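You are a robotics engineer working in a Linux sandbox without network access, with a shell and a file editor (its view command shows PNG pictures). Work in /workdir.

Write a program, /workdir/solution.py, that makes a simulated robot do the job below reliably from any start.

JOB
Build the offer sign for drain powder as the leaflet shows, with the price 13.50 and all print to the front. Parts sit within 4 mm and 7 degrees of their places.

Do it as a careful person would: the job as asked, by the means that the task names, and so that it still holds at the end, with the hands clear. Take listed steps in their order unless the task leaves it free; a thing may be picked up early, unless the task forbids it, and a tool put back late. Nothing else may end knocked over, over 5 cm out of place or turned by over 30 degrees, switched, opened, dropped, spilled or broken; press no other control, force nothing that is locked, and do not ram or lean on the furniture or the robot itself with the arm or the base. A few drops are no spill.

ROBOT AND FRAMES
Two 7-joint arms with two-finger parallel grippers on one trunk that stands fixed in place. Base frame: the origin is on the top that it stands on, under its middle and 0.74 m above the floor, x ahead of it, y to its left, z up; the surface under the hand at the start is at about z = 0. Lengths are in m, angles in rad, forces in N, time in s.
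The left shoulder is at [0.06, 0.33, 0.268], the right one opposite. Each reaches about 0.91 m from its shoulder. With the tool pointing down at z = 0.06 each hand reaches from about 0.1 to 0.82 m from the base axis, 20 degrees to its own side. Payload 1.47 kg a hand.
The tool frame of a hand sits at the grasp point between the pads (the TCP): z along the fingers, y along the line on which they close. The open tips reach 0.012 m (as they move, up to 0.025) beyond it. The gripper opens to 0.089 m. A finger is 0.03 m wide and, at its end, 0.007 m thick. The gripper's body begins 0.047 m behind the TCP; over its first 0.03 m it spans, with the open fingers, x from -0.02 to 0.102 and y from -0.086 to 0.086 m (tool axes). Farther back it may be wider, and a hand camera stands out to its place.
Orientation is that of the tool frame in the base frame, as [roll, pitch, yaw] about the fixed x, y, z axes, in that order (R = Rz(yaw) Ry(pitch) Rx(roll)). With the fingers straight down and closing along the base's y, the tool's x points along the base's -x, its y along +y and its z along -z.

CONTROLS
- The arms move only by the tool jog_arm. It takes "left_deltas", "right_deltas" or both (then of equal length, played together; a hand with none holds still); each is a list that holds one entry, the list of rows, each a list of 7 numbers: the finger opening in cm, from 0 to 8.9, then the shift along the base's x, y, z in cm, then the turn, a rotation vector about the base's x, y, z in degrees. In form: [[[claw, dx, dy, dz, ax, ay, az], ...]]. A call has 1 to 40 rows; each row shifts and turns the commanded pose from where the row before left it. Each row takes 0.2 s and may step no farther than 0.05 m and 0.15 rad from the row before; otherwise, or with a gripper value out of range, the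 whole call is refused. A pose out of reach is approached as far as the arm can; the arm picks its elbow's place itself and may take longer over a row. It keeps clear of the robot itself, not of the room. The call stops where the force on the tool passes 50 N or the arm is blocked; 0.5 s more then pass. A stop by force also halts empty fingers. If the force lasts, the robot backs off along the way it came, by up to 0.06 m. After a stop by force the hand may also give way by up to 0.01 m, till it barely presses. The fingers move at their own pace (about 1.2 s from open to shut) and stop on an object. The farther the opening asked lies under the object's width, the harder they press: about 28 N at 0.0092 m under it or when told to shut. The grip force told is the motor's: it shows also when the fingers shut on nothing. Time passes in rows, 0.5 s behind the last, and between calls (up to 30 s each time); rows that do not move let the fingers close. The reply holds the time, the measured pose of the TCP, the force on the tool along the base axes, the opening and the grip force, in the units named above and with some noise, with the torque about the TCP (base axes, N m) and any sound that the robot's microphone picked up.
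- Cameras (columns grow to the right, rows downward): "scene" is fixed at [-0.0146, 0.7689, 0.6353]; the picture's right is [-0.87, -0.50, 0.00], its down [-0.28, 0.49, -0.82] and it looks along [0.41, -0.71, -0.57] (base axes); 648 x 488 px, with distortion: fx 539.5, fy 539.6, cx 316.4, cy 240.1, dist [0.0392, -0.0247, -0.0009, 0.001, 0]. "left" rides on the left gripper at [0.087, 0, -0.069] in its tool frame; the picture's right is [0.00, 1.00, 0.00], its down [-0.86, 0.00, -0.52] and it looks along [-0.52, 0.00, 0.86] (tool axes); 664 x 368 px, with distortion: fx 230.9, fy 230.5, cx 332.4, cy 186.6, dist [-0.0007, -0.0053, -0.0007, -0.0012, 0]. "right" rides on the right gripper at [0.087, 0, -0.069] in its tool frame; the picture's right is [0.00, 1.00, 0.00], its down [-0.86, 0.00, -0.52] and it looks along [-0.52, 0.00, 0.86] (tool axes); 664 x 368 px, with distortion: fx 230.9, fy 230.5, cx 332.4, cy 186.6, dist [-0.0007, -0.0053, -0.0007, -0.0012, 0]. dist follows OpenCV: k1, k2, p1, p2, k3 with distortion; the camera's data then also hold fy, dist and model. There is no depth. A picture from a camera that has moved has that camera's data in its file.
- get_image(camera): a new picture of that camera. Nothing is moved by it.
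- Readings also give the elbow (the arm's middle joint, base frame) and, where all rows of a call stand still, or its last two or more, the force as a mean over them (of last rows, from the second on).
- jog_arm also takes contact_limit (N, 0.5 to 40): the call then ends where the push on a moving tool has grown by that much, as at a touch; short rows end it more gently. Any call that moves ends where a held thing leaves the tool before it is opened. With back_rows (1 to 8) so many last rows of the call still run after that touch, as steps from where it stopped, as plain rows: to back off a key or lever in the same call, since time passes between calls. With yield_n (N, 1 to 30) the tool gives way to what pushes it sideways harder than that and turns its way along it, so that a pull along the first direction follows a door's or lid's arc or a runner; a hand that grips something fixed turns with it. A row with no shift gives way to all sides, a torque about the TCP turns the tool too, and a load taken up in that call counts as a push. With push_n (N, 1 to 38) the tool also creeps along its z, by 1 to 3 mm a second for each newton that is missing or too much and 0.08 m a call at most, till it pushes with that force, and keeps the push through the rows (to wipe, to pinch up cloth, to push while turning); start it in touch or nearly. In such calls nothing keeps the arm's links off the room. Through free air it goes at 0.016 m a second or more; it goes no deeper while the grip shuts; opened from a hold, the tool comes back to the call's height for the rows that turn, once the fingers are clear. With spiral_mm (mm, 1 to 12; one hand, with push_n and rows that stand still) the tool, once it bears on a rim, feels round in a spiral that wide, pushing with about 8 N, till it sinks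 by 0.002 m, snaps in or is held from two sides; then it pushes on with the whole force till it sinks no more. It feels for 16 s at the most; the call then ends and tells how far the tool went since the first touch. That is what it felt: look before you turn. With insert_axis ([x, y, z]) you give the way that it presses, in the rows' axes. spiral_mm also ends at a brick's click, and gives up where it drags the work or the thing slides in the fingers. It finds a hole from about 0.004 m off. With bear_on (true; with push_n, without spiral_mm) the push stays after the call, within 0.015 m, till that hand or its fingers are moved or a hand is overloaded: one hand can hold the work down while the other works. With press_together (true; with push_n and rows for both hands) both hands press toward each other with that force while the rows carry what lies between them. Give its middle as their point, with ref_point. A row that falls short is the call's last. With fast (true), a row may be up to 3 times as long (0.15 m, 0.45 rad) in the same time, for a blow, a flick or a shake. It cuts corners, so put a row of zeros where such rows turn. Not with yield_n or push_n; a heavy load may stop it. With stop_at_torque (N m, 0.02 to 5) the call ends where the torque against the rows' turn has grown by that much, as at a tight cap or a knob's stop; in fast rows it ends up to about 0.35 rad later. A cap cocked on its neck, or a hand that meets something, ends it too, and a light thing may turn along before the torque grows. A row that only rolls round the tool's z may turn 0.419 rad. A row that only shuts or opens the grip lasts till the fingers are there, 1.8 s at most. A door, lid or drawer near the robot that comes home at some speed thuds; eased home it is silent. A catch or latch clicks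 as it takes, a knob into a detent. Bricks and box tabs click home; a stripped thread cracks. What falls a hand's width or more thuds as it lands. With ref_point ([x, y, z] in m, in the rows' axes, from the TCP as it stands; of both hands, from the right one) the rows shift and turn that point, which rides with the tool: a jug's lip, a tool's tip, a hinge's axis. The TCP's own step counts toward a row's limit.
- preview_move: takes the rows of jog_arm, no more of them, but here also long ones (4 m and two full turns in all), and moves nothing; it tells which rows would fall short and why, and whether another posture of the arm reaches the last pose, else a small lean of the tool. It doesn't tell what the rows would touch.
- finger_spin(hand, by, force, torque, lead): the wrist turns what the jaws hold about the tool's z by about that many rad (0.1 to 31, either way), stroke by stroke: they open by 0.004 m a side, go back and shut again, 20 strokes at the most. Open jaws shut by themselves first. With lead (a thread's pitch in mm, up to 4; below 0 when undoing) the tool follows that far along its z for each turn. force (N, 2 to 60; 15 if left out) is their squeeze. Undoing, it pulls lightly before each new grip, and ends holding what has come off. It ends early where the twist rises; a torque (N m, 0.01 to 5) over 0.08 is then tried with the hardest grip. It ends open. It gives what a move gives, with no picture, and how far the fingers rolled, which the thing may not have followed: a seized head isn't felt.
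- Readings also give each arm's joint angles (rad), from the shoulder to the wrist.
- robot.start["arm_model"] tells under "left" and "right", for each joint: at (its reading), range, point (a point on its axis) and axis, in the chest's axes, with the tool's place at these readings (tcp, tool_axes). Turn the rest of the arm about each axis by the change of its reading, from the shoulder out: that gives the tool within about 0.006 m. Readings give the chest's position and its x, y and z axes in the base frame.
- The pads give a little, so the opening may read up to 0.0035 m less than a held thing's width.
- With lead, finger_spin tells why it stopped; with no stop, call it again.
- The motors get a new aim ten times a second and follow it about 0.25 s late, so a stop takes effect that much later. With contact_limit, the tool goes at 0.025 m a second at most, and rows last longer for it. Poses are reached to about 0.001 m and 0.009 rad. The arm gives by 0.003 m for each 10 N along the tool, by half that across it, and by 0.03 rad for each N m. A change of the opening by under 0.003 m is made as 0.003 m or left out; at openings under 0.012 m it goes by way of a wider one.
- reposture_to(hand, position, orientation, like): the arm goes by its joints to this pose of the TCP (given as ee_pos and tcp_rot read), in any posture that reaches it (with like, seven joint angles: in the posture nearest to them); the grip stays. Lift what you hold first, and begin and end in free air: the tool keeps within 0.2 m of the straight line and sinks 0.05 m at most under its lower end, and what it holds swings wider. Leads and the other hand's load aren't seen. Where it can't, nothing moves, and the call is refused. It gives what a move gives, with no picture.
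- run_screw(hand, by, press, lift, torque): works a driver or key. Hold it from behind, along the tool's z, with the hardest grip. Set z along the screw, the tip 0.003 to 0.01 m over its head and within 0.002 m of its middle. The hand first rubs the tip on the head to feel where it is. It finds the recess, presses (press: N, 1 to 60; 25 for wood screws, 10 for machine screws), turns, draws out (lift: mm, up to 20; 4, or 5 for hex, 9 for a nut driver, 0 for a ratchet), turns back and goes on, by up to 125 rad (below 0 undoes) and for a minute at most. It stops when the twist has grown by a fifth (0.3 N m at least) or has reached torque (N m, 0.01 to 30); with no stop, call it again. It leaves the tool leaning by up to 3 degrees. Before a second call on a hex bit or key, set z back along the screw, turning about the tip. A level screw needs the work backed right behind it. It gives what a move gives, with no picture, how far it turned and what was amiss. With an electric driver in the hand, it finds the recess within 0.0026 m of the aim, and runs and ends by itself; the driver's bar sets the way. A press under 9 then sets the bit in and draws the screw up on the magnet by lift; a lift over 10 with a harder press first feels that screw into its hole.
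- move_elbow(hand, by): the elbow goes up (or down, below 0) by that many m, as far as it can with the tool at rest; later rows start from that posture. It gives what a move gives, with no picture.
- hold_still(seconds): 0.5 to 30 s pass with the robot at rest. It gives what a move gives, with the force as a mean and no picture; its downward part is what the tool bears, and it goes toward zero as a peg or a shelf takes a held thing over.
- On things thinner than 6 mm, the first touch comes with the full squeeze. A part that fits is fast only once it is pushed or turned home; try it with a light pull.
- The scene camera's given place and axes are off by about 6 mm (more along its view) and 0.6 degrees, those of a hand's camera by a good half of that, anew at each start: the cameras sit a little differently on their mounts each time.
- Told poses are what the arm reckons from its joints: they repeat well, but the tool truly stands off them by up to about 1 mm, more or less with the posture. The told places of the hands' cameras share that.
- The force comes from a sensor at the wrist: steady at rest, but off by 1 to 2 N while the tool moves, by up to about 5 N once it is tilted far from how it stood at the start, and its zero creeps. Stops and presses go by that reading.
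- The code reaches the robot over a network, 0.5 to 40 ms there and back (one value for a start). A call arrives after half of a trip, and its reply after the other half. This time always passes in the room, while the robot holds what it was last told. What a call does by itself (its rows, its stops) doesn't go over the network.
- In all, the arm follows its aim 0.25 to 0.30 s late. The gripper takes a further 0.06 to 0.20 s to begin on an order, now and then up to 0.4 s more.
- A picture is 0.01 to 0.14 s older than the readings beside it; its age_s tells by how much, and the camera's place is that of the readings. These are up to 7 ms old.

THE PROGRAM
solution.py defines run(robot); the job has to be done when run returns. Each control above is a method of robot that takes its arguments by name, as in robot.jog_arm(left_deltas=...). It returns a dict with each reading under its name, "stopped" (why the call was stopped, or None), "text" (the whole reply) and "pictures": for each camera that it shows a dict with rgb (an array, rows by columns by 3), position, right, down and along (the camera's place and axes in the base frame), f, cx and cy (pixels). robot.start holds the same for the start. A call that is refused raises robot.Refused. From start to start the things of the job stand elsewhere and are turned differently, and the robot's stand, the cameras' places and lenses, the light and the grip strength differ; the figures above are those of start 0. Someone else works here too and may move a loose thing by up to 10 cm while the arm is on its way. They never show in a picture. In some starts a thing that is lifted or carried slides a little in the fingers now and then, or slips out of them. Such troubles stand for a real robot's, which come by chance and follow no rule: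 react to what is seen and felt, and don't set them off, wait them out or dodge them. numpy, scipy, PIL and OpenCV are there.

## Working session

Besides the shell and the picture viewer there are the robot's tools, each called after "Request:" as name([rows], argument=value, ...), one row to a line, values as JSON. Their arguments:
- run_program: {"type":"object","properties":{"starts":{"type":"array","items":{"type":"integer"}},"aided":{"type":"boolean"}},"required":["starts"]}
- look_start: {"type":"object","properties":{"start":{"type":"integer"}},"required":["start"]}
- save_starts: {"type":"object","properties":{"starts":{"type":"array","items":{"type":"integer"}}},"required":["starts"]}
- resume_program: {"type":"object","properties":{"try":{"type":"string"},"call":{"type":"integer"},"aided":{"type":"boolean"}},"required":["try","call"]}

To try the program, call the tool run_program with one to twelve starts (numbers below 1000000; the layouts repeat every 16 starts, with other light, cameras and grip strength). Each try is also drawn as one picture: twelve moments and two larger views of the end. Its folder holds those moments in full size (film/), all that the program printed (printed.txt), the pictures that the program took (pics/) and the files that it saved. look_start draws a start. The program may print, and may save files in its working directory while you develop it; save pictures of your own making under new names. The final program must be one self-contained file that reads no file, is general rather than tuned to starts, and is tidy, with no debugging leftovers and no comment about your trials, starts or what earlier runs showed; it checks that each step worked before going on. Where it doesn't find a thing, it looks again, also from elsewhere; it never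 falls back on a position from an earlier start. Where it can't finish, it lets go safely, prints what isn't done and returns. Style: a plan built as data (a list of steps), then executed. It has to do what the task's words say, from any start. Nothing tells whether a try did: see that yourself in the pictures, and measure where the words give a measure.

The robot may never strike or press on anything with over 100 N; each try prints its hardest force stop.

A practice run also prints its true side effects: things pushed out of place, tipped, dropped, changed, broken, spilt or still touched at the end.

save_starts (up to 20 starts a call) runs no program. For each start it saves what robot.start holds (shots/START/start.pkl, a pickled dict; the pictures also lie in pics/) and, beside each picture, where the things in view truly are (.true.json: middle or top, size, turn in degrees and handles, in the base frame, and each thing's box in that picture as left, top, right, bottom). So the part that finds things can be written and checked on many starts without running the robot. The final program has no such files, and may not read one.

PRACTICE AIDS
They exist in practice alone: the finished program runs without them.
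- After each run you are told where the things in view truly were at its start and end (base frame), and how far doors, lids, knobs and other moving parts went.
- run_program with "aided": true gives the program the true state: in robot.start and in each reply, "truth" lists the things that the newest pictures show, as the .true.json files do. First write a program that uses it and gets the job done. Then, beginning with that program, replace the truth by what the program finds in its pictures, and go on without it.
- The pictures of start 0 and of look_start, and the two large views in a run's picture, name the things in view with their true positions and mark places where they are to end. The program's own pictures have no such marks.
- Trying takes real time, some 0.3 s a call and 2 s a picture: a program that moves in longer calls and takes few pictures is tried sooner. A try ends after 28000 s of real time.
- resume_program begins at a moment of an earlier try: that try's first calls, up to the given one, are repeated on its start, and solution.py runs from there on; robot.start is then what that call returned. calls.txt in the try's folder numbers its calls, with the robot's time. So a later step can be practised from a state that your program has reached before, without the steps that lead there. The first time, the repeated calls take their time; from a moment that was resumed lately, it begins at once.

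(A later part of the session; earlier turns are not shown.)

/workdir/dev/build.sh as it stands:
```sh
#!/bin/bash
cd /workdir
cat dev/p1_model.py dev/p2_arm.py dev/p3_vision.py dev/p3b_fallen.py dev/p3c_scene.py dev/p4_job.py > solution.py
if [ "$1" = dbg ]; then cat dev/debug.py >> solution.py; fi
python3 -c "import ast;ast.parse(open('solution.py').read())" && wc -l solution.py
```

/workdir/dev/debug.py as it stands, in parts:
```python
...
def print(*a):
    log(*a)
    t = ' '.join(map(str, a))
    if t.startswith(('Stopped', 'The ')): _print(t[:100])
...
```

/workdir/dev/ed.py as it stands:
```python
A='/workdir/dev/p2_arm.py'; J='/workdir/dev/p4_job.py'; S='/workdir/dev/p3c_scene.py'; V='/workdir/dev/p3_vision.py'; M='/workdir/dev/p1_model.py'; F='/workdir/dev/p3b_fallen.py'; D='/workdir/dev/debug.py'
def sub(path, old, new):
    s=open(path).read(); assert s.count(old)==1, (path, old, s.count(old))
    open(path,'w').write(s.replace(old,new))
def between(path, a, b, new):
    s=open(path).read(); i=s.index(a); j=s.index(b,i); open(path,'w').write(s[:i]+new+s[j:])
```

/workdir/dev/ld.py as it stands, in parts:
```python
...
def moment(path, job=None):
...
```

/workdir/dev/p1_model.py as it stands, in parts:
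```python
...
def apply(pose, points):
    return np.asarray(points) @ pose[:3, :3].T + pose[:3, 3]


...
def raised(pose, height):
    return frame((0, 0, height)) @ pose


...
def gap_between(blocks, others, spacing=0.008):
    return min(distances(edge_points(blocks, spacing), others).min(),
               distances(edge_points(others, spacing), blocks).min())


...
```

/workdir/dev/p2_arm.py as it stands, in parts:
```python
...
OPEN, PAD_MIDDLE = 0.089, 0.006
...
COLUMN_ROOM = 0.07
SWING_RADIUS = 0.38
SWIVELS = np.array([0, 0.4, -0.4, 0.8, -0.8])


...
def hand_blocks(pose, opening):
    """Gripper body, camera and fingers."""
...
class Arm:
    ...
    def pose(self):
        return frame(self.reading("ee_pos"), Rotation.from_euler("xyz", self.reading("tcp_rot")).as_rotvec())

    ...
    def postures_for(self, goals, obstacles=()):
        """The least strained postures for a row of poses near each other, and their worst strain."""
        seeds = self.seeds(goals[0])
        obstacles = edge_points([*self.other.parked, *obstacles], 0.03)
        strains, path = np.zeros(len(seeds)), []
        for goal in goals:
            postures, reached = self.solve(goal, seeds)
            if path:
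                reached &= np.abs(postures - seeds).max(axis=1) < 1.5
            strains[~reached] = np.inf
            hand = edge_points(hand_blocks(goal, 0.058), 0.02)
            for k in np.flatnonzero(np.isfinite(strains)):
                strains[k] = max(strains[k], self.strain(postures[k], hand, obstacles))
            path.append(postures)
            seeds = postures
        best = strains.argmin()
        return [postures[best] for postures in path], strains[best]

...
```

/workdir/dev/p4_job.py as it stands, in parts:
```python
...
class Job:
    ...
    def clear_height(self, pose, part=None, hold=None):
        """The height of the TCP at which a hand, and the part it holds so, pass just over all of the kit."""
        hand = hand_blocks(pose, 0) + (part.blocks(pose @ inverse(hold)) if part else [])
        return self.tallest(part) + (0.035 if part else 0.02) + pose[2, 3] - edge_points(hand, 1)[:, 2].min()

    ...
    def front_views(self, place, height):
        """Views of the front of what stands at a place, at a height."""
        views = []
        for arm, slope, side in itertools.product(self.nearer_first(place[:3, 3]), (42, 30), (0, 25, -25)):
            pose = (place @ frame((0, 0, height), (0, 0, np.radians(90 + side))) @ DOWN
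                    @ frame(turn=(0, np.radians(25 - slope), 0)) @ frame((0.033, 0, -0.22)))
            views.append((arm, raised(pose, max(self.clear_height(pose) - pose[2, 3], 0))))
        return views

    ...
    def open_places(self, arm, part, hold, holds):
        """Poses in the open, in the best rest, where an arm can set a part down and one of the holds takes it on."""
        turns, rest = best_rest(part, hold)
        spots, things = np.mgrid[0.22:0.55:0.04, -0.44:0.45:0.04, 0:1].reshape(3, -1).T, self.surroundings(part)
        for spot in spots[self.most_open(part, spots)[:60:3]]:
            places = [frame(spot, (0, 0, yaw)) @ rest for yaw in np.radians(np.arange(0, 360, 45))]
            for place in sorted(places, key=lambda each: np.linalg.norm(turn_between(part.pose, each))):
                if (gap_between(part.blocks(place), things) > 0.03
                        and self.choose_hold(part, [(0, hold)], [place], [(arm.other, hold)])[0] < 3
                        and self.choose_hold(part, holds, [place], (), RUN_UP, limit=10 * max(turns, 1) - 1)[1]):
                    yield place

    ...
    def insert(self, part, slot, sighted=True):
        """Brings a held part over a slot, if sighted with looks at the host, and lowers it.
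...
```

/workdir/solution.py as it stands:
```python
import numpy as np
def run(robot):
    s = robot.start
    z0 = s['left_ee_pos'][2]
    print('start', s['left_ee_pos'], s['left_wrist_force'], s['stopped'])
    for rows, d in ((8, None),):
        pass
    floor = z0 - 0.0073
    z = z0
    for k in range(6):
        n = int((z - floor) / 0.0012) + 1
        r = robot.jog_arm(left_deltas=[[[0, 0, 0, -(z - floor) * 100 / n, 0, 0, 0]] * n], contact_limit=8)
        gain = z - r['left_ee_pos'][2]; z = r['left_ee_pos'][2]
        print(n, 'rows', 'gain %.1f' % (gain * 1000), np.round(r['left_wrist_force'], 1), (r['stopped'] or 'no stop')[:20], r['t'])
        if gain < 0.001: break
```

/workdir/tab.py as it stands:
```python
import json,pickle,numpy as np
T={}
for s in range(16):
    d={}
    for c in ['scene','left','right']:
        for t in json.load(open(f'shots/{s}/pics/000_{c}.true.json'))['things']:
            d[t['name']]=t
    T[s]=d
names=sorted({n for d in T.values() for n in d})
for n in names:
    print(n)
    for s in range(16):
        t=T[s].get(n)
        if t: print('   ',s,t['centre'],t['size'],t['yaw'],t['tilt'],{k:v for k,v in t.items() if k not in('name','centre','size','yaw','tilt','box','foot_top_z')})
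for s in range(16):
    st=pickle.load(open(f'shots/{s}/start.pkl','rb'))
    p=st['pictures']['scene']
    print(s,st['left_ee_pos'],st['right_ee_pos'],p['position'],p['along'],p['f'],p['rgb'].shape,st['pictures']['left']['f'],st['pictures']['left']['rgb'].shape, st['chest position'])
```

```bash
cd /workdir; python3 - <<'E'
import sys; sys.path.insert(0,'dev')
from ed import *
sub(A,'''SWING_RADIUS = 0.38
''','''SWING_RADIUS = 0.38
FARTHEST = 0.59  # Up to this x, hand and wrist stay over the table and off the wall, however they turn.
''')
sub(A,'''            strains[~reached] = np.inf
''','''            strains[~reached | (apply(goal, [(0, 0, 0), (0, 0, -0.2)])[:, 0].max() > FARTHEST)] = np.inf
''')
sub(J,'''        """Views of the front of what stands at a place, at a height."""
''','''        """Views of the front of what stands at a place, at a height, with the hand well off the leaflet."""
''')
sub(J,'''            views.append((arm, raised(pose, max(self.clear_height(pose) - pose[2, 3], 0))))
''','''            pose = raised(pose, max(self.clear_height(pose) - pose[2, 3], 0))
            if self.scene.leaflet is None or gap_between(hand_blocks(pose, OPEN), [self.scene.leaflet], 0.02) > 0.04:
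                views.append((arm, pose))
''')
sub(J,'np.mgrid[0.22:0.55:0.04, -0.44:0.45:0.04, 0:1]','np.mgrid[0.22:0.51:0.04, -0.44:0.45:0.04, 0:1]')
E
python3 tab.py | cut -c1-250 | head -20
cat > /tmp/t1.py <<'E'
exec(open('/workdir/dev/ld.py').read())
import re
seen=set()
for d in sorted(glob.glob('/workdir/runs/04[4-7]_start*')):
    lay=int(d.split('start')[1])%16
    fs=sorted(glob.glob(d+'/s*.pkl'),key=lambda f:int(os.path.basename(f)[1:-4]))
    if lay in seen or len(fs)<20: continue
    seen.add(lay)
    job,shot=moment(fs[16])
    L=job.scene.leaflet
    out=[]
    for name,h in (('card holder',.03),('figure holder',.03),('base',.15),('base',.05),('offer card',.03),('figure 1',.03)):
        b=job.kit[name]
        v=job.front_views(b.pose,h); job.scene.leaflet=None; v0=job.front_views(b.pose,h); job.scene.leaflet=L
        out.append(f'{len(v)}/{len(v0)}')
    print(lay,d[-11:],L is not None and L[0][:2,3]*1000,out,'maxx',max(b.pose[0,3] for b in job.kit.values() if b.located).round(2))
E
python3 /tmp/t1.py
```

```text
card holder
    0 [0.425, -0.176, 0.011] [0.245, 0.1, 0.022] -80.0 0 {}
    1 [0.392, -0.2, 0.011] [0.245, 0.1, 0.022] -107.0 0 {}
    2 [0.304, -0.38, 0.011] [0.245, 0.1, 0.022] -92.0 0 {}
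    3 [0.363, -0.39, 0.011] [0.245, 0.1, 0.022] -76.0 0 {}
    4 [0.404, -0.182, 0.011] [0.245, 0.1, 0.022] -104.0 0 {}
    5 [0.407, -0.449, 0.011] [0.245, 0.1, 0.022] -103.0 0 {}
    6 [0.356, -0.21, 0.011] [0.245, 0.1, 0.022] -97.0 0 {}
    7 [0.301, -0.304, 0.011] [0.245, 0.1, 0.022] -103.0 0 {}
    8 [0.309, -0.225, 0.011] [0.245, 0.1, 0.022] -106.0 0 {}
    9 [0.427, -0.237, 0.011] [0.245, 0.1, 0.022] -86.0 0 {}
    10 [0.395, -0.231, 0.011] [0.245, 0.1, 0.022] -106.0 0 {}
    11 [0.354, -0.374, 0.011] [0.245, 0.1, 0.022] -93.0 0 {}
    12 [0.449, -0.182, 0.011] [0.245, 0.1, 0.022] -86.0 0 {}
    13 [0.414, -0.485, 0.011] [0.245, 0.1, 0.022] -95.0 0 {}
    14 [0.376, -0.224, 0.011] [0.245, 0.1, 0.022] -79.0 0 {}
    15 [0.442, -0.369, 0.011] [0.245, 0.1, 0.022] -85.0 0 {}
drain powder card
    0 [0.381, -0.123, 0.036] [0.1, 0.003, 0.052] -80.0 0 {}
    1 [0.375, -0.133, 0.036] [0.1, 0.003, 0.052] -107.0 0 {}
3 046_start83 [ 606.8 -157.3] ['12/12', '12/12', '12/12', '12/12', '12/12', '12/12'] maxx 0.48
4 046_start84 [607.1 133.9] ['12/12', '12/12', '12/12', '12/12', '12/12', '12/12'] maxx 0.44
5 046_start85 [ 607.1 -158.9] ['12/12', '12/12', '12/12', '12/12', '12/12', '12/12'] maxx 0.47
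6 046_start86 [532.1  96.4] ['12/12', '12/12', '12/12', '12/12', '12/12', '12/12'] maxx 0.39
7 046_start87 [594.3 -44.8] ['12/12', '12/12', '12/12', '12/12', '12/12', '12/12'] maxx 0.42
8 046_start88 [494.6  53.6] ['12/12', '12/12', '12/12', '12/12', '12/12', '12/12'] maxx 0.37
9 046_start89 [619.7 112.5] ['12/12', '12/12', '12/12', '12/12', '12/12', '12/12'] maxx 0.46
10 046_start90 [619.3  69.8] ['12/12', '12/12', '12/12', '12/12', '12/12', '12/12'] maxx 0.46
11 046_start91 [ 568.9 -201.6] ['12/12', '12/12', '12/12', '12/12', '12/12', '12/12'] maxx 0.39
12 046_start92 [619.6  28.6] ['12/12', '12/12', '12/12', '12/12', '12/12', '12/12'] maxx 0.49
13 047_start93 [ 569.6 -303.6] ['12/12', '12/12', '12/12', '12/12', '12/12', '12/12'] maxx 0.45
14 047_start94 [632.1 108.9] ['12/12', '12/12', '12/12', '12/12', '12/12', '12/12'] maxx 0.49
15 047_start95 [ 607.1 -208.9] ['12/12', '12/12', '12/12', '12/12', '12/12', '12/12'] maxx 0.48
0 047_start96 [606.8  19.8] ['12/12', '12/12', '12/12', '12/12', '12/12', '12/12'] maxx 0.47
1 047_start97 [619.7 100. ] ['12/12', '12/12', '12/12', '12/12', '12/12', '12/12'] maxx 0.42
2 047_start98 [ 580.7 -102. ] ['12/12', '12/12', '12/12', '12/12', '12/12', '12/12'] maxx 0.43Exception ignored on flushing sys.stdout:
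BrokenPipeError: [Errno 32] Broken pipe
```

```bash
cd /workdir; dev/build.sh; awk 'length>120' solution.py | wc -l; timeout 500 python3 dev/mock.py runs/046_start89 160 drain_powder_card 2>&1 | tail -5 | cut -c1-200; dev/build.sh dbg; cat dev/sum.sh dev/one.sh
```

```text
2119 solution.py
0
  File "/workdir/dev/mock.py", line 37, in <module>
    job.recover(part,part.pose[:3,3]); job.assemble(next(f for f in FITTINGS if f.part==name)); job.inspect()
                                       ~~~~~~~~~~~~^^^^^^^^^^^^^^^^^^^^^^^^^^^^^^^^^^^^^^^^^^^
  File "sol", line 2073, in assemble
Trouble: it failed 10 times
2256 solution.py
#!/bin/bash
# summary of the logs of a run number
for d in $(ls -d /workdir/runs/$1_start* | sort -t t -k3 -V); do echo "== $(basename $d) $(grep -sc '^Done' $d/log.txt) done; stops $(grep -sc STOP $d/log.txt) graze $(grep -sc GRAZE $d/log.txt)"; grep -sE "left the tool|INEXACT|DRAW|NOWAY|CANNOT|(follow|shows|search|held) False|NONE|While|Stopped|PUTBACK|SEEK|sound|not clear|REC|SPLIT|close_on False|shut " $d/log.txt | cut -c1-${2:-200}; done
#!/bin/bash
# one.sh RUN START [lines]: short recovery log of one start
/workdir/dev/rec.sh $1 | awk -v s=$2 '/^==/{p=($0 ~ "start" s " ")} p' | grep -vE "SPLIT|close_on|follow_loose|shut 0.0 z 0.3" | sed -E 's/ (at|up|tilt|pitch) / /g; s/reposture_to STOP.*left the tool.*\] \[/SLIP [/; s/jog_arm STOP.*left the tool.*\] \[/SLIPJ [/' | cut -c1-95 | tail -${3:-45}
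```

Request:
run_program(starts=[113,114,115,116,117,118,119,120,121,122,123,124], aided=true)

```text
start 113: the program ran to its end; ended at 618 s after 398 calls; force stops 0; side effects: none; picture: runs/051_start113/film.png
truly, at the start (base frame, m): sign head middle [0.131, -0.147, 0.02], turned 108.0 degrees; figure one tile middle [0.362, 0.418, 0.038], turned -120.0 degrees; figure three tile middle [0.389, 0.465, 0.038], turned -120.0 degrees; figure five tile middle [0.341, 0.523, 0.038], turned -120.0 degrees; figure zero tile middle [0.261, 0.382, 0.038], turned -120.0 degrees; offer card middle [0.417, -0.239, 0.067], turned -107.0 degrees; drain powder card middle [0.375, -0.133, 0.036], turned -107.0 degrees; sign base middle [0.32, 0.1, 0.021], turned -90.0 degrees; figure eight tile middle [0.314, 0.476, 0.038], turned -120.0 degrees; figure seven tile middle [0.335, 0.371, 0.038], turned -120.0 degrees; figure two tile middle [0.288, 0.429, 0.038], turned -120.0 degrees; figure holder middle [0.331, 0.435, 0.009], turned -120.0 degrees; leaflet middle [0.656, 0.105, 0.133], turned -96.0 degrees; card holder middle [0.392, -0.2, 0.011], turned -107.0 degrees; floor cleaner card middle [0.341, -0.248, 0.036], turned -107.0 degrees
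truly, at the end (base frame, m): sign post middle [0.332, 0.1, 0.074], turned -90.0 degrees; sign head middle [0.332, 0.1, 0.134], turned -90.0 degrees; figure one tile middle [0.323, 0.163, 0.173], turned -90.0 degrees; figure three tile middle [0.323, 0.124, 0.173], turned -90.0 degrees; figure five tile middle [0.323, 0.076, 0.173], turned -90.0 degrees; figure zero tile middle [0.323, 0.037, 0.173], turned -90.0 degrees; offer card middle [0.343, 0.1, 0.2], turned -90.0 degrees; drain powder card middle [0.28, 0.1, 0.04], turned -90.0 degrees

start 114: the program ran to its end; ended at 814 s after 516 calls; force stops 0; side effects: none; picture: runs/051_start114/film.png
truly, at the start (base frame, m): sign post middle [0.094, -0.077, 0.066], turned -120.0 degrees; sign head middle [0.092, -0.155, 0.02], turned 2.0 degrees; figure one tile middle [0.427, 0.136, 0.038], turned -86.0 degrees; figure three tile middle [0.423, 0.19, 0.038], turned -86.0 degrees; figure five tile middle [0.352, 0.212, 0.038], turned -86.0 degrees; figure zero tile middle [0.363, 0.051, 0.038], turned -86.0 degrees; offer card middle [0.338, -0.411, 0.067], turned -92.0 degrees; drain powder card middle [0.271, -0.319, 0.036], turned -92.0 degrees; figure seven tile middle [0.431, 0.083, 0.038], turned -86.0 degrees; figure two tile middle [0.359, 0.105, 0.038], turned -86.0 degrees; figure eight tile middle [0.355, 0.159, 0.038], turned -86.0 degrees; figure holder middle [0.392, 0.134, 0.009], turned -86.0 degrees; leaflet middle [0.603, -0.107, 0.133], turned -100.0 degrees; card holder middle [0.304, -0.38, 0.011], turned -92.0 degrees; floor cleaner card middle [0.268, -0.439, 0.036], turned -92.0 degrees; sign base middle [0.27, -0.1, 0.021], turned -90.0 degrees
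truly, at the end (base frame, m): sign post middle [0.282, -0.1, 0.074], turned 90.0 degrees; sign head middle [0.282, -0.1, 0.134], turned -90.0 degrees; figure one tile middle [0.272, -0.037, 0.173], turned -90.0 degrees; figure three tile middle [0.273, -0.076, 0.173], turned -90.0 degrees; figure five tile middle [0.272, -0.124, 0.173], turned -90.0 degrees; figure zero tile middle [0.273, -0.163, 0.173], turned -90.0 degrees; offer card middle [0.289, -0.1, 0.2], turned -90.0 degrees; drain powder card middle [0.229, -0.1, 0.04], turned -90.0 degrees

start 115: the program ran to its end; ended at 619 s after 395 calls; force stops 0; side effects: none; picture: runs/051_start115/film.png
truly, at the start (base frame, m): sign post middle [0.19, 0.001, 0.066], turned -103.0 degrees; sign head middle [0.083, -0.14, 0.02], turned 59.0 degrees; figure one tile middle [0.471, 0.224, 0.038], turned -83.0 degrees; figure three tile middle [0.464, 0.278, 0.038], turned -83.0 degrees; figure five tile middle [0.391, 0.296, 0.038], turned -83.0 degrees; figure zero tile middle [0.412, 0.135, 0.038], turned -83.0 degrees; offer card middle [0.404, -0.41, 0.067], turned -76.0 degrees; drain powder card middle [0.315, -0.34, 0.036], turned -76.0 degrees; figure two tile middle [0.405, 0.188, 0.038], turned -83.0 degrees; figure eight tile middle [0.398, 0.242, 0.038], turned -83.0 degrees; leaflet middle [0.633, -0.156, 0.133], turned -97.0 degrees; figure seven tile middle [0.478, 0.171, 0.038], turned -83.0 degrees; sign base middle [0.32, -0.1, 0.021], turned -90.0 degrees; figure holder middle [0.436, 0.22, 0.009], turned -83.0 degrees; card holder middle [0.363, -0.39, 0.011], turned -76.0 degrees; floor cleaner card middle [0.344, -0.456, 0.036], turned -76.0 degrees
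truly, at the end (base frame, m): sign post middle [0.332, -0.1, 0.074], turned -90.0 degrees; sign head middle [0.332, -0.1, 0.134], turned -90.0 degrees; figure one tile middle [0.323, -0.037, 0.173], turned -90.0 degrees; figure three tile middle [0.323, -0.076, 0.173], turned -90.0 degrees; figure five tile middle [0.323, -0.124, 0.173], turned -90.0 degrees; figure zero tile middle [0.323, -0.163, 0.173], turned -90.0 degrees; offer card middle [0.339, -0.1, 0.2], turned -90.0 degrees; drain powder card middle [0.28, -0.1, 0.04], turned -90.0 degrees

start 116: the program ran to its end; ended at 639 s after 407 calls; force stops 0; side effects: none; picture: runs/051_start116/film.png
truly, at the start (base frame, m): sign post middle [0.198, 0.133, 0.066], turned -128.0 degrees; sign head middle [0.135, -0.16, 0.02], turned 100.0 degrees; figure one tile middle [0.438, 0.345, 0.038], turned -94.0 degrees; figure three tile middle [0.441, 0.399, 0.038], turned -94.0 degrees; figure five tile middle [0.374, 0.431, 0.038], turned -94.0 degrees; figure zero tile middle [0.362, 0.269, 0.038], turned -94.0 degrees; offer card middle [0.431, -0.22, 0.067], turned -104.0 degrees; drain powder card middle [0.385, -0.116, 0.036], turned -104.0 degrees; figure eight tile middle [0.37, 0.377, 0.038], turned -94.0 degrees; figure two tile middle [0.366, 0.323, 0.038], turned -94.0 degrees; figure seven tile middle [0.434, 0.291, 0.038], turned -94.0 degrees; figure holder middle [0.403, 0.348, 0.009], turned -94.0 degrees; sign base middle [0.32, 0.1, 0.021], turned -90.0 degrees; leaflet middle [0.634, 0.123, 0.133], turned -93.0 degrees; post holder middle [0.198, 0.133, 0.015], turned -128.0 degrees; card holder middle [0.404, -0.182, 0.011], turned -104.0 degrees
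truly, at the end (base frame, m): sign post middle [0.332, 0.1, 0.074], turned 90.0 degrees; sign head middle [0.332, 0.1, 0.134], turned -90.0 degrees; figure one tile middle [0.323, 0.163, 0.173], turned -90.0 degrees; figure three tile middle [0.323, 0.124, 0.173], turned -90.0 degrees; figure five tile middle [0.323, 0.076, 0.173], turned -90.0 degrees; figure zero tile middle [0.323, 0.037, 0.173], turned -90.0 degrees; offer card middle [0.34, 0.101, 0.2], turned -90.0 degrees; drain powder card middle [0.28, 0.1, 0.04], turned -90.0 degrees

start 117: the program ran to its end; ended at 866 s after 923 calls; force stops 0; side effects: none; picture: runs/051_start117/film.png
truly, at the start (base frame, m): sign post middle [0.205, -0.056, 0.066], turned -94.0 degrees; sign head middle [0.216, -0.392, 0.02], turned -142.0 degrees; figure one tile middle [0.449, 0.063, 0.038], turned -107.0 degrees; figure three tile middle [0.465, 0.115, 0.038], turned -107.0 degrees; figure five tile middle [0.406, 0.161, 0.038], turned -107.0 degrees; figure zero tile middle [0.358, 0.007, 0.038], turned -107.0 degrees; offer card middle [0.434, -0.487, 0.067], turned -103.0 degrees; drain powder card middle [0.387, -0.383, 0.036], turned -103.0 degrees; figure two tile middle [0.374, 0.058, 0.038], turned -107.0 degrees; figure eight tile middle [0.39, 0.11, 0.038], turned -107.0 degrees; figure seven tile middle [0.433, 0.012, 0.038], turned -107.0 degrees; figure holder middle [0.415, 0.074, 0.009], turned -107.0 degrees; leaflet middle [0.631, -0.161, 0.133], turned -87.0 degrees; sign base middle [0.32, -0.15, 0.021], turned -90.0 degrees; card holder middle [0.407, -0.449, 0.011], turned -103.0 degrees; floor cleaner card middle [0.359, -0.499, 0.036], turned -103.0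 degrees
truly, at the end (base frame, m): sign post middle [0.332, -0.15, 0.074], turned -90.0 degrees; sign head middle [0.221, -0.32, 0.02], turned -45.0 degrees; figure one tile middle [0.449, 0.063, 0.038], turned -107.0 degrees; figure three tile middle [0.465, 0.115, 0.038], turned -107.0 degrees; figure five tile middle [0.406, 0.161, 0.038], turned -107.0 degrees; figure zero tile middle [0.358, 0.007, 0.038], turned -107.0 degrees; offer card middle [0.434, -0.487, 0.067], turned -103.0 degrees; drain powder card middle [0.28, -0.15, 0.04], turned -90.0 degrees; sign base middle [0.32, -0.15, 0.021], turned -90.0 degrees; floor cleaner card middle [0.359, -0.499, 0.036], turned -103.0 degrees; card holder middle [0.407, -0.449, 0.011], turned -103.0 degrees; post holder middle [0.205, -0.057, 0.015], turned -94.0 degrees; figure seven tile middle [0.433, 0.012, 0.038], turned -107.0 degrees; leaflet middle [0.631, -0.161, 0.133], turned -87.0 degrees
Stopped: the head has fallen and is not to be found. Not done: fit the head, fit the figure 1, fit t
The left hand is not clear: the left arm finds no way: it found no way there; nothing moved.

start 118: the program ran to its end; ended at 645 s after 412 calls; force stops 0; side effects: none; picture: runs/051_start118/film.png
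truly, at the start (base frame, m): sign post middle [0.192, 0.199, 0.066], turned -99.0 degrees; sign head middle [0.121, -0.222, 0.02], turned 176.0 degrees; figure one tile middle [0.368, 0.354, 0.038], turned -85.0 degrees; figure three tile middle [0.363, 0.408, 0.038], turned -85.0 degrees; figure five tile middle [0.29, 0.428, 0.038], turned -85.0 degrees; figure zero tile middle [0.306, 0.267, 0.038], turned -85.0 degrees; offer card middle [0.387, -0.244, 0.067], turned -97.0 degrees; drain powder card middle [0.329, -0.146, 0.036], turned -97.0 degrees; leaflet middle [0.553, 0.093, 0.133], turned -94.0 degrees; figure eight tile middle [0.296, 0.374, 0.038], turned -85.0 degrees; figure seven tile middle [0.373, 0.3, 0.038], turned -85.0 degrees; figure two tile middle [0.301, 0.321, 0.038], turned -85.0 degrees; sign base middle [0.27, 0.05, 0.021], turned -90.0 degrees; figure holder middle [0.333, 0.351, 0.009], turned -85.0 degrees; card holder middle [0.356, -0.21, 0.011], turned -97.0 degrees; post holder middle [0.192, 0.199, 0.015], turned -99.0 degrees
truly, at the end (base frame, m): sign post middle [0.282, 0.05, 0.074], turned 90.0 degrees; sign head middle [0.282, 0.05, 0.134], turned -90.0 degrees; figure one tile middle [0.273, 0.113, 0.173], turned -90.0 degrees; figure three tile middle [0.273, 0.074, 0.173], turned -90.0 degrees; figure five tile middle [0.273, 0.026, 0.173], turned -90.0 degrees; figure zero tile middle [0.273, -0.013, 0.173], turned -90.0 degrees; offer card middle [0.289, 0.05, 0.2], turned -90.0 degrees; drain powder card middle [0.23, 0.05, 0.04], turned -90.0 degrees

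start 119: the program ran to its end; ended at 627 s after 398 calls; force stops 0; side effects: none; picture: runs/051_start119/film.png
truly, at the start (base frame, m): sign post middle [0.224, 0.104, 0.066], turned -102.0 degrees; sign head middle [0.035, -0.148, 0.02], turned 52.0 degrees; figure one tile middle [0.402, 0.175, 0.038], turned -108.0 degrees; figure three tile middle [0.419, 0.226, 0.038], turned -108.0 degrees; figure five tile middle [0.361, 0.274, 0.038], turned -108.0 degrees; figure zero tile middle [0.311, 0.119, 0.038], turned -108.0 degrees; offer card middle [0.329, -0.34, 0.067], turned -103.0 degrees; drain powder card middle [0.28, -0.237, 0.036], turned -103.0 degrees; figure two tile middle [0.327, 0.171, 0.038], turned -108.0 degrees; figure seven tile middle [0.386, 0.124, 0.038], turned -108.0 degrees; figure eight tile middle [0.344, 0.222, 0.038], turned -108.0 degrees; sign base middle [0.27, -0.05, 0.021], turned -90.0 degrees; leaflet middle [0.61, -0.041, 0.133], turned -94.0 degrees; figure holder middle [0.369, 0.186, 0.009], turned -108.0 degrees; card holder middle [0.301, -0.304, 0.011], turned -103.0 degrees; post holder middle [0.224, 0.104, 0.015], turned -102.0 degrees
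truly, at the end (base frame, m): sign post middle [0.282, -0.05, 0.074], turned -90.0 degrees; sign head middle [0.282, -0.05, 0.134], turned -89.0 degrees; figure three tile middle [0.273, -0.026, 0.173], turned -89.0 degrees; figure five tile middle [0.273, -0.074, 0.173], turned -89.0 degrees; figure zero tile middle [0.274, -0.113, 0.173], turned -89.0 degrees; offer card middle [0.292, -0.05, 0.201], turned -89.0 degrees; drain powder card middle [0.23, -0.05, 0.04], turned -90.0 degrees

start 120: the program ran to its end; ended at 661 s after 415 calls; force stops 0; side effects: none; picture: runs/051_start120/film.png
truly, at the start (base frame, m): sign post middle [0.188, 0.201, 0.066], turned -97.0 degrees; figure one tile middle [0.366, 0.261, 0.038], turned -88.0 degrees; figure three tile middle [0.364, 0.315, 0.038], turned -88.0 degrees; figure five tile middle [0.293, 0.339, 0.038], turned -88.0 degrees; figure zero tile middle [0.299, 0.177, 0.038], turned -88.0 degrees; offer card middle [0.335, -0.263, 0.067], turned -106.0 degrees; drain powder card middle [0.292, -0.157, 0.036], turned -106.0 degrees; leaflet middle [0.51, 0.058, 0.133], turned -91.0 degrees; figure eight tile middle [0.295, 0.285, 0.038], turned -88.0 degrees; figure seven tile middle [0.368, 0.207, 0.038], turned -88.0 degrees; figure holder middle [0.331, 0.26, 0.009], turned -88.0 degrees; figure two tile middle [0.297, 0.231, 0.038], turned -88.0 degrees; card holder middle [0.309, -0.225, 0.011], turned -106.0 degrees; sign base middle [0.22, 0.05, 0.021], turned -90.0 degrees; post holder middle [0.188, 0.201, 0.015], turned -97.0 degrees; floor cleaner card middle [0.259, -0.273, 0.036], turned -106.0 degrees
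truly, at the end (base frame, m): sign post middle [0.232, 0.05, 0.074], turned 90.0 degrees; sign head middle [0.232, 0.05, 0.134], turned -90.0 degrees; figure one tile middle [0.223, 0.113, 0.173], turned -90.0 degrees; figure three tile middle [0.223, 0.074, 0.173], turned -90.0 degrees; figure five tile middle [0.223, 0.026, 0.173], turned -90.0 degrees; figure zero tile middle [0.223, -0.013, 0.173], turned -90.0 degrees; offer card middle [0.239, 0.05, 0.2], turned -90.0 degrees; drain powder card middle [0.18, 0.05, 0.04], turned -90.0 degrees

start 121: the program ran to its end; ended at 777 s after 520 calls; force stops 0; side effects: none; picture: runs/051_start121/film.png
truly, at the start (base frame, m): sign post middle [0.155, 0.059, 0.066], turned -72.0 degrees; sign head middle [0.149, -0.103, 0.02], turned 93.0 degrees; figure one tile middle [0.353, 0.316, 0.038], turned -103.0 degrees; figure three tile middle [0.365, 0.368, 0.038], turned -103.0 degrees; figure five tile middle [0.304, 0.411, 0.038], turned -103.0 degrees; figure zero tile middle [0.266, 0.253, 0.038], turned -103.0 degrees; offer card middle [0.463, -0.264, 0.067], turned -86.0 degrees; drain powder card middle [0.388, -0.179, 0.036], turned -86.0 degrees; figure seven tile middle [0.34, 0.263, 0.038], turned -103.0 degrees; figure eight tile middle [0.291, 0.358, 0.038], turned -103.0 degrees; figure two tile middle [0.278, 0.306, 0.038], turned -103.0 degrees; figure holder middle [0.319, 0.324, 0.009], turned -103.0 degrees; leaflet middle [0.646, 0.114, 0.133], turned -91.0 degrees; sign base middle [0.32, 0.0, 0.021], turned -90.0 degrees; card holder middle [0.426, -0.237, 0.011], turned -86.0 degrees; floor cleaner card middle [0.396, -0.299, 0.036], turned -86.0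 degrees
truly, at the end (base frame, m): sign post middle [0.332, 0.0, 0.074], turned 90.0 degrees; sign head middle [0.332, 0.0, 0.134], turned -90.0 degrees; figure one tile middle [0.323, 0.063, 0.173], turned -90.0 degrees; figure three tile middle [0.323, 0.024, 0.173], turned -90.0 degrees; figure five tile middle [0.323, -0.024, 0.173], turned -90.0 degrees; figure zero tile middle [0.322, -0.063, 0.173], turned -90.0 degrees; offer card middle [0.339, 0.0, 0.2], turned -90.0 degrees; drain powder card middle [0.28, 0.0, 0.04], turned -90.0 degrees

start 122: the program ran to its end; ended at 658 s after 421 calls; force stops 0; side effects: none; picture: runs/051_start122/film.png
truly, at the start (base frame, m): sign post middle [0.237, 0.15, 0.066], turned -62.0 degrees; sign head middle [0.181, -0.198, 0.02], turned 105.0 degrees; figure one tile middle [0.44, 0.294, 0.038], turned -72.0 degrees; figure three tile middle [0.424, 0.346, 0.038], turned -72.0 degrees; figure five tile middle [0.349, 0.35, 0.038], turned -72.0 degrees; figure zero tile middle [0.399, 0.196, 0.038], turned -72.0 degrees; offer card middle [0.42, -0.27, 0.067], turned -106.0 degrees; drain powder card middle [0.378, -0.164, 0.036], turned -106.0 degrees; figure eight tile middle [0.365, 0.298, 0.038], turned -72.0 degrees; figure two tile middle [0.382, 0.247, 0.038], turned -72.0 degrees; figure seven tile middle [0.457, 0.243, 0.038], turned -72.0 degrees; figure holder middle [0.407, 0.283, 0.009], turned -72.0 degrees; leaflet middle [0.653, 0.072, 0.133], turned -81.0 degrees; post holder middle [0.237, 0.15, 0.015], turned -62.0 degrees; sign base middle [0.32, 0.0, 0.021], turned -90.0 degrees; card holder middle [0.395, -0.231, 0.011], turned -106.0 degrees
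truly, at the end (base frame, m): sign post middle [0.332, 0.0, 0.074], turned -90.0 degrees; sign head middle [0.332, 0.0, 0.134], turned -90.0 degrees; figure one tile middle [0.323, 0.063, 0.173], turned -90.0 degrees; figure three tile middle [0.321, 0.024, 0.173], turned -90.0 degrees; figure five tile middle [0.323, -0.024, 0.173], turned -90.0 degrees; figure zero tile middle [0.323, -0.063, 0.173], turned -90.0 degrees; offer card middle [0.339, 0.0, 0.2], turned -90.0 degrees; drain powder card middle [0.28, 0.0, 0.04], turned -90.0 degrees

start 123: the program ran to its end; ended at 658 s after 413 calls; force stops 0; side effects: none; picture: runs/051_start123/film.png
truly, at the start (base frame, m): sign post middle [0.119, -0.008, 0.066], turned -74.0 degrees; sign head middle [0.208, -0.347, 0.02], turned 71.0 degrees; figure one tile middle [0.301, 0.159, 0.038], turned -85.0 degrees; figure three tile middle [0.296, 0.213, 0.038], turned -85.0 degrees; figure five tile middle [0.224, 0.234, 0.038], turned -85.0 degrees; figure zero tile middle [0.238, 0.073, 0.038], turned -85.0 degrees; offer card middle [0.387, -0.406, 0.067], turned -93.0 degrees; drain powder card middle [0.323, -0.312, 0.036], turned -93.0 degrees; leaflet middle [0.596, -0.197, 0.133], turned -82.0 degrees; figure seven tile middle [0.305, 0.106, 0.038], turned -85.0 degrees; sign base middle [0.27, -0.15, 0.021], turned -90.0 degrees; card holder middle [0.354, -0.374, 0.011], turned -93.0 degrees; figure two tile middle [0.233, 0.126, 0.038], turned -85.0 degrees; figure holder middle [0.266, 0.156, 0.009], turned -85.0 degrees; figure eight tile middle [0.228, 0.18, 0.038], turned -85.0 degrees; floor cleaner card middle [0.316, -0.432, 0.036], turned -93.0 degrees
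truly, at the end (base frame, m): sign post middle [0.282, -0.15, 0.074], turned -90.0 degrees; sign head middle [0.282, -0.15, 0.134], turned -90.0 degrees; figure one tile middle [0.273, -0.087, 0.173], turned -90.0 degrees; figure three tile middle [0.273, -0.126, 0.173], turned -90.0 degrees; figure five tile middle [0.273, -0.174, 0.173], turned -90.0 degrees; figure zero tile middle [0.273, -0.213, 0.173], turned -90.0 degrees; offer card middle [0.29, -0.15, 0.2], turned -90.0 degrees; drain powder card middle [0.23, -0.15, 0.04], turned -90.0 degrees

start 124: the program ran to its end; ended at 707 s after 443 calls; force stops 0; side effects: none; picture: runs/051_start124/film.png
truly, at the start (base frame, m): sign post middle [0.18, 0.173, 0.066], turned -99.0 degrees; sign head middle [0.175, -0.185, 0.02], turned 166.0 degrees; figure one tile middle [0.422, 0.398, 0.038], turned -72.0 degrees; figure three tile middle [0.405, 0.45, 0.038], turned -72.0 degrees; figure five tile middle [0.33, 0.453, 0.038], turned -72.0 degrees; figure zero tile middle [0.381, 0.299, 0.038], turned -72.0 degrees; offer card middle [0.486, -0.21, 0.067], turned -86.0 degrees; drain powder card middle [0.41, -0.124, 0.036], turned -86.0 degrees; sign base middle [0.32, 0.1, 0.021], turned -90.0 degrees; figure eight tile middle [0.347, 0.402, 0.038], turned -72.0 degrees; figure two tile middle [0.364, 0.351, 0.038], turned -72.0 degrees; figure seven tile middle [0.439, 0.347, 0.038], turned -72.0 degrees; leaflet middle [0.658, 0.032, 0.133], turned -87.0 degrees; figure holder middle [0.389, 0.387, 0.009], turned -72.0 degrees; card holder middle [0.449, -0.182, 0.011], turned -86.0 degrees; post holder middle [0.18, 0.173, 0.015], turned -99.0 degrees
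truly, at the end (base frame, m): sign post middle [0.332, 0.1, 0.074], turned 90.0 degrees; sign head middle [0.332, 0.1, 0.134], turned -90.0 degrees; figure one tile middle [0.323, 0.163, 0.173], turned -90.0 degrees; figure three tile middle [0.323, 0.124, 0.173], turned -90.0 degrees; figure five tile middle [0.323, 0.076, 0.173], turned -90.0 degrees; figure zero tile middle [0.323, 0.037, 0.173], turned -90.0 degrees; offer card middle [0.34, 0.101, 0.2], turned -90.0 degrees; drain powder card middle [0.279, 0.1, 0.04], turned -90.0 degrees
```

```bash
cd /workdir; dev/sum.sh 051 150 | awk '/^==/{n=0} n++<16' | grep -v "shut 0.00\|shut 0.01\|shut 0.03"; awk '/Done: fit the post/,0' runs/051_start117/log.txt | cut -c1-230 | head -50
```

```text
== 051_start113 10 done; stops 16 graze 0
   [109] seek SEEK found drain powder card in base
   [191] shut 0.0292 z 0.2021
   [378] seek SEEK found offer card in head
== 051_start114 10 done; stops 18 graze 0
   [116] seek SEEK found drain powder card in base
   [173] jog_arm STOP stopped in row 5 (left hand): the held thing left the tool; the commanded p [ 0.   0.2 -0.1] [  93.7 -154.1  191. ] w 0.022 t 30
While fitting the head: the left hand was stopped: stopped in row 5 (left hand): the held thing left the tool; the commanded pose is now the measured 
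   [188] shows False head 0.22 head err [183.2  86.5 114.3] yaw -88.0 tilt 0
   [191] shows False head 0.08 head err [183.6  86.2 114.3] yaw -87.9 tilt 0
   [194] shows False head 0.02 head err [182.9  86.2 114.4] yaw -87.9 tilt 0
   [205] SPLIT 1 [ 1.  -0.4  0.2  2.1  0.1  1.3  1.2] [ 0.5 -1.   0.3  2.4  0.3  1.7  1.5]
   [206] SPLIT 1 [ 0.5 -1.   0.3  2.4  0.3  1.7  1.5] [ 0.  -1.5  0.4  2.6  0.5  2.1  1.8]
   [210] search_fallen REC head at [ 101.3 -187.    19.6] up [-0.  0.  1.] err [ 1.3  0.  -0.4] tilt 1/0
   [225] follow_loose REC True 3 shots 1.00
   [225] read_print REC False 0.00 head at [ 101.2 -186.7   20.2] up [-0.  0.  1.] err [1.2 0.3 0.2] tilt 0/0
   [242] turn_over REC left w34 pitch 0 left 0
== 051_start115 10 done; stops 18 graze 0
   [115] seek SEEK found drain powder card in base
   [187] shut 0.0296 z 0.2085
While fitting the figure 3: the figure 3 slid in the fingers as it was lifted.
   [374] seek SEEK found offer card in head
== 051_start116 10 done; stops 16 graze 0
   [124] seek SEEK found drain powder card in base
   [206] shut 0.0293 z 0.2028
   [387] seek SEEK found offer card in head
== 051_start117 3 done; stops 10 graze 0
   [129] seek SEEK found drain powder card in base
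   [187] reposture_to STOP stopped (left hand): the held thing left the tool; the commanded pose is no [-0.5 -0.3 -0.1] [ 159.8 -290.2  374.4] w 0.021
While fitting the head: the left arm was stopped: stopped (left hand): the held thing left the tool; the commanded pose is now the measured one.
   [201] shows False head 0.08 head err [119.1 148.8 114. ] yaw -41.0 tilt 0
   [205] shows False head 0.10 head err [119.2 149.  113.8] yaw -40.9 tilt 0
   [209] shows False head 0.29 head err [118.7 148.6 113.8] yaw -40.8 tilt 0
   [230] search_fallen REC NOT FOUND
   [252] search_fallen REC head at [ 210.5 -298.5   11.2] up [-0.   1.  -0.1] err [-3.5 -0.5 -8.8] tilt 99/0
   [267] follow_loose REC True 3 shots 0.63
   [267] read_print REC True 0.70 head at [ 212.1 -298.8   17.2] up [-0. -1. -0.] err [-1.9 -0.8 -2.8] tilt 90/0
   [275] turn_over REC right w40 pitch 45 left 1
== 051_start118 10 done; stops 18 graze 0
   [106] seek SEEK found drain powder card in base
   [189] shut 0.0289 z 0.2065
While fitting the offer card: the offer card slid in the fingers as it was lifted.
   [391] seek SEEK found offer card in head
== 051_start119 10 done; stops 16 graze 0
   [116] seek SEEK found drain powder card in base
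   [230] shut 0.0293 z 0.3800
   [378] seek SEEK found offer card in head
== 051_start120 10 done; stops 17 graze 0
   [106] seek SEEK found drain powder card in base
   [233] shut 0.0292 z 0.3798
   [395] seek SEEK found offer card in head
== 051_start121 10 done; stops 33 graze 0
   [94] reposture_to STOP stopped (right hand): the held thing left the tool; the commanded pose is n [-0.2  0.2  0.2] [ 387.2 -180.2  263. ] w 0.0 t 
While fitting the drain powder card: the right arm was stopped: stopped (right hand): the held thing left the tool; the commanded pose is now the meas
   [99] seek SEEK found drain powder card in card holder
   [152] seek SEEK found drain powder card in base
   [226] shut 0.0292 z 0.2030
While fitting the figure 5: the figure 5 slid in the fingers as it was lifted.
While fitting the figure 5: the figure 5 slid in the fingers as it was lifted.
== 051_start122 10 done; stops 21 graze 0
   [108] seek SEEK found drain powder card in base
While fitting the post: the post slid in the fingers as it was lifted.
   [218] shut 0.0296 z 0.2049
   [390] seek SEEK found offer card in head
== 051_start123 10 done; stops 17 graze 0
   [117] seek SEEK found drain powder card in base
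   [187] SPLIT 1 [ 1.2  0.4  0.   1.5  0.4  0.8 -0.9] [ 1.4  0.5 -0.2  1.2  0.2  1.5  1. ]
   [188] SPLIT 0 [ 1.2  0.4  0.   1.5  0.4  0.8 -0.9] [ 1.3  0.5 -0.1  1.4  0.3  1.1  0.1]
   [189] SPLIT 0 [ 1.3  0.5 -0.1  1.4  0.3  1.1  0.1] [ 1.4  0.5 -0.2  1.2  0.2  1.5  1. ]
   [190] SPLIT 1 [ 1.4  0.5 -0.2  1.2  0.2  1.5  1. ] [ 1.6  0.6 -0.4  1.1  0.1  1.9  2.8]
   [308] shut 0.0284 z 0.3795
   [392] seek SEEK found offer card in head
== 051_start124 10 done; stops 16 graze 0
   [124] seek SEEK found drain powder card in base
   [184] follow False head by [0. 0. 0.] 0.06 head err [-48.9  30.   -0.9] yaw 0.5 tilt 0 |
While fitting the head: the head was not where it had been.
   [240] shut 0.029 z 0.2025
   [422] seek SEEK found offer card in head
Done: fit the post.
   [160] choose_hold head left shift 0 pitch 30 x 1
   [175] follow True head by [-1.7 -0.5 -0.7] 0.94 head err [-0.6 -0.2 -0.7] yaw 0.4 tilt 0 |
   [178] follow True head by [-0.2  0.1  0.2] 0.94 head err [-0.8 -0.2 -0.5] yaw 0.4 tilt 0 |
   [181] shut 0.0341 z 0.0342
   [181] close_on True w 0.0341
   [182] held head err [-0.6  0.5 -0.5] yaw 0.4 tilt 0 w 0.0341
   [184] held head err [-0.2  0.5 -0.9] yaw 0.4 tilt 0 w 0.0341
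   [184] follow_held True 0.97 head err [-0.6  0.2 -0.1] yaw 0.3 tilt 0
   [184] has_slid False head
   [187] reposture_to STOP stopped (left hand): the held thing left the tool; the commanded pose is no [-0.5 -0.3 -0.1] [ 159.8 -290.2  374.4] w 0.0216 t 320.3
While fitting the head: the left arm was stopped: stopped (left hand): the held thing left the tool; the commanded pose is now the measured one.
   [201] follow True base by [ 0.1  0.3 -0.3] 0.97 base err [ 1.1  0.6 -0. ] yaw 0.0 tilt 0 | post err [ 1.1  0.7 -0. ] yaw -0.0 tilt 0 |
   [201] shows False head 0.08 head err [119.1 148.8 114. ] yaw -41.0 tilt 0
   [205] follow True base by [ 0.3 -0.1 -0.2] 0.98 base err [ 1.4  0.5 -0.2] yaw 0.1 tilt 0 | post err [ 1.3  0.8 -0.2] yaw 0.1 tilt 0 |
   [205] shows False head 0.10 head err [119.2 149.  113.8] yaw -40.9 tilt 0
   [209] follow True base by [-0.4  0.2  0. ] 0.97 base err [ 1.   0.7 -0.2] yaw 0.2 tilt 0 | post err [ 0.8  0.7 -0.2] yaw 0.2 tilt 0 |
   [209] shows False head 0.29 head err [118.7 148.6 113.8] yaw -40.8 tilt 0
   [230] search_fallen REC NOT FOUND
   [252] search_fallen REC head at [ 210.5 -298.5   11.2] up [-0.   1.  -0.1] err [-3.5 -0.5 -8.8] tilt 99/0
   [267] follow_loose REC True 3 shots 0.63
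   [267] read_print REC True 0.70 head at [ 212.1 -298.8   17.2] up [-0. -1. -0.] err [-1.9 -0.8 -2.8] tilt 90/0
   [275] turn_over REC right w40 pitch 45 left 1
   [276] shut 0.0341 z 0.0303
   [277] close_on False w 0.0497
While standing the head up: it did not come along.
   [294] follow_loose REC True 3 shots 0.60
   [294] read_print REC True 0.75 head at [ 211.3 -300.6   17.4] up [ 0. -1. -0.] err [-1.7 -1.6 -2.6] tilt 90/0
   [303] turn_over REC right w40 pitch 60 left 1
   [304] shut 0.0341 z 0.0390
   [305] close_on False w 0.0497
While standing the head up: it did not come along.
   [322] follow_loose REC True 3 shots 0.60
   [322] read_print REC True 0.62 head at [ 209.3 -301.8   17.2] up [ 0. -1. -0.] err [-1.7 -1.8 -2.8] tilt 90/0
   [331] turn_over REC right w40 pitch 45 left 1
   [332] shut 0.0341 z 0.0303
   [333] close_on False w 0.0497
While standing the head up: it did not come along.
   [350] follow_loose REC False 3 shots 0.00
   [364] search_fallen REC head at [ 209.4 -301.1   19.1] up [-0.   0.1  1. ] err [ 0.4 -0.1 -0.9] tilt 4/0
   [379] follow_loose REC True 3 shots 0.93
   [379] read_print REC False 0.00 head at [ 210.  -300.6   20. ] up [-0.  0.  1.] err [1.  0.4 0. ] tilt 0/0
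   [395] turn_over REC left w34 pitch 0 left 0
   [396] shut 0.0341 z 0.0293
   [396] close_on True w 0.0341
   [398] free_slots REC [] of 0
   [402] jog_arm STOP stopped in row 38 (left hand): the force on the tool changed by as much as  [0.  0.5 0.7] [ 220.6 -320.8   29. ] w 0.0341 t 776.2
   [404] DOWN REC [ 220.5 -320.8   19.7] [ 221. -320.   20.] t0 > [ 221. -320.   20.] t0
   [404] put_back PUTBACK [ 220. -320.]
   [406] can_move CANNOT left [ 220.6 -320.8  248.8]
```

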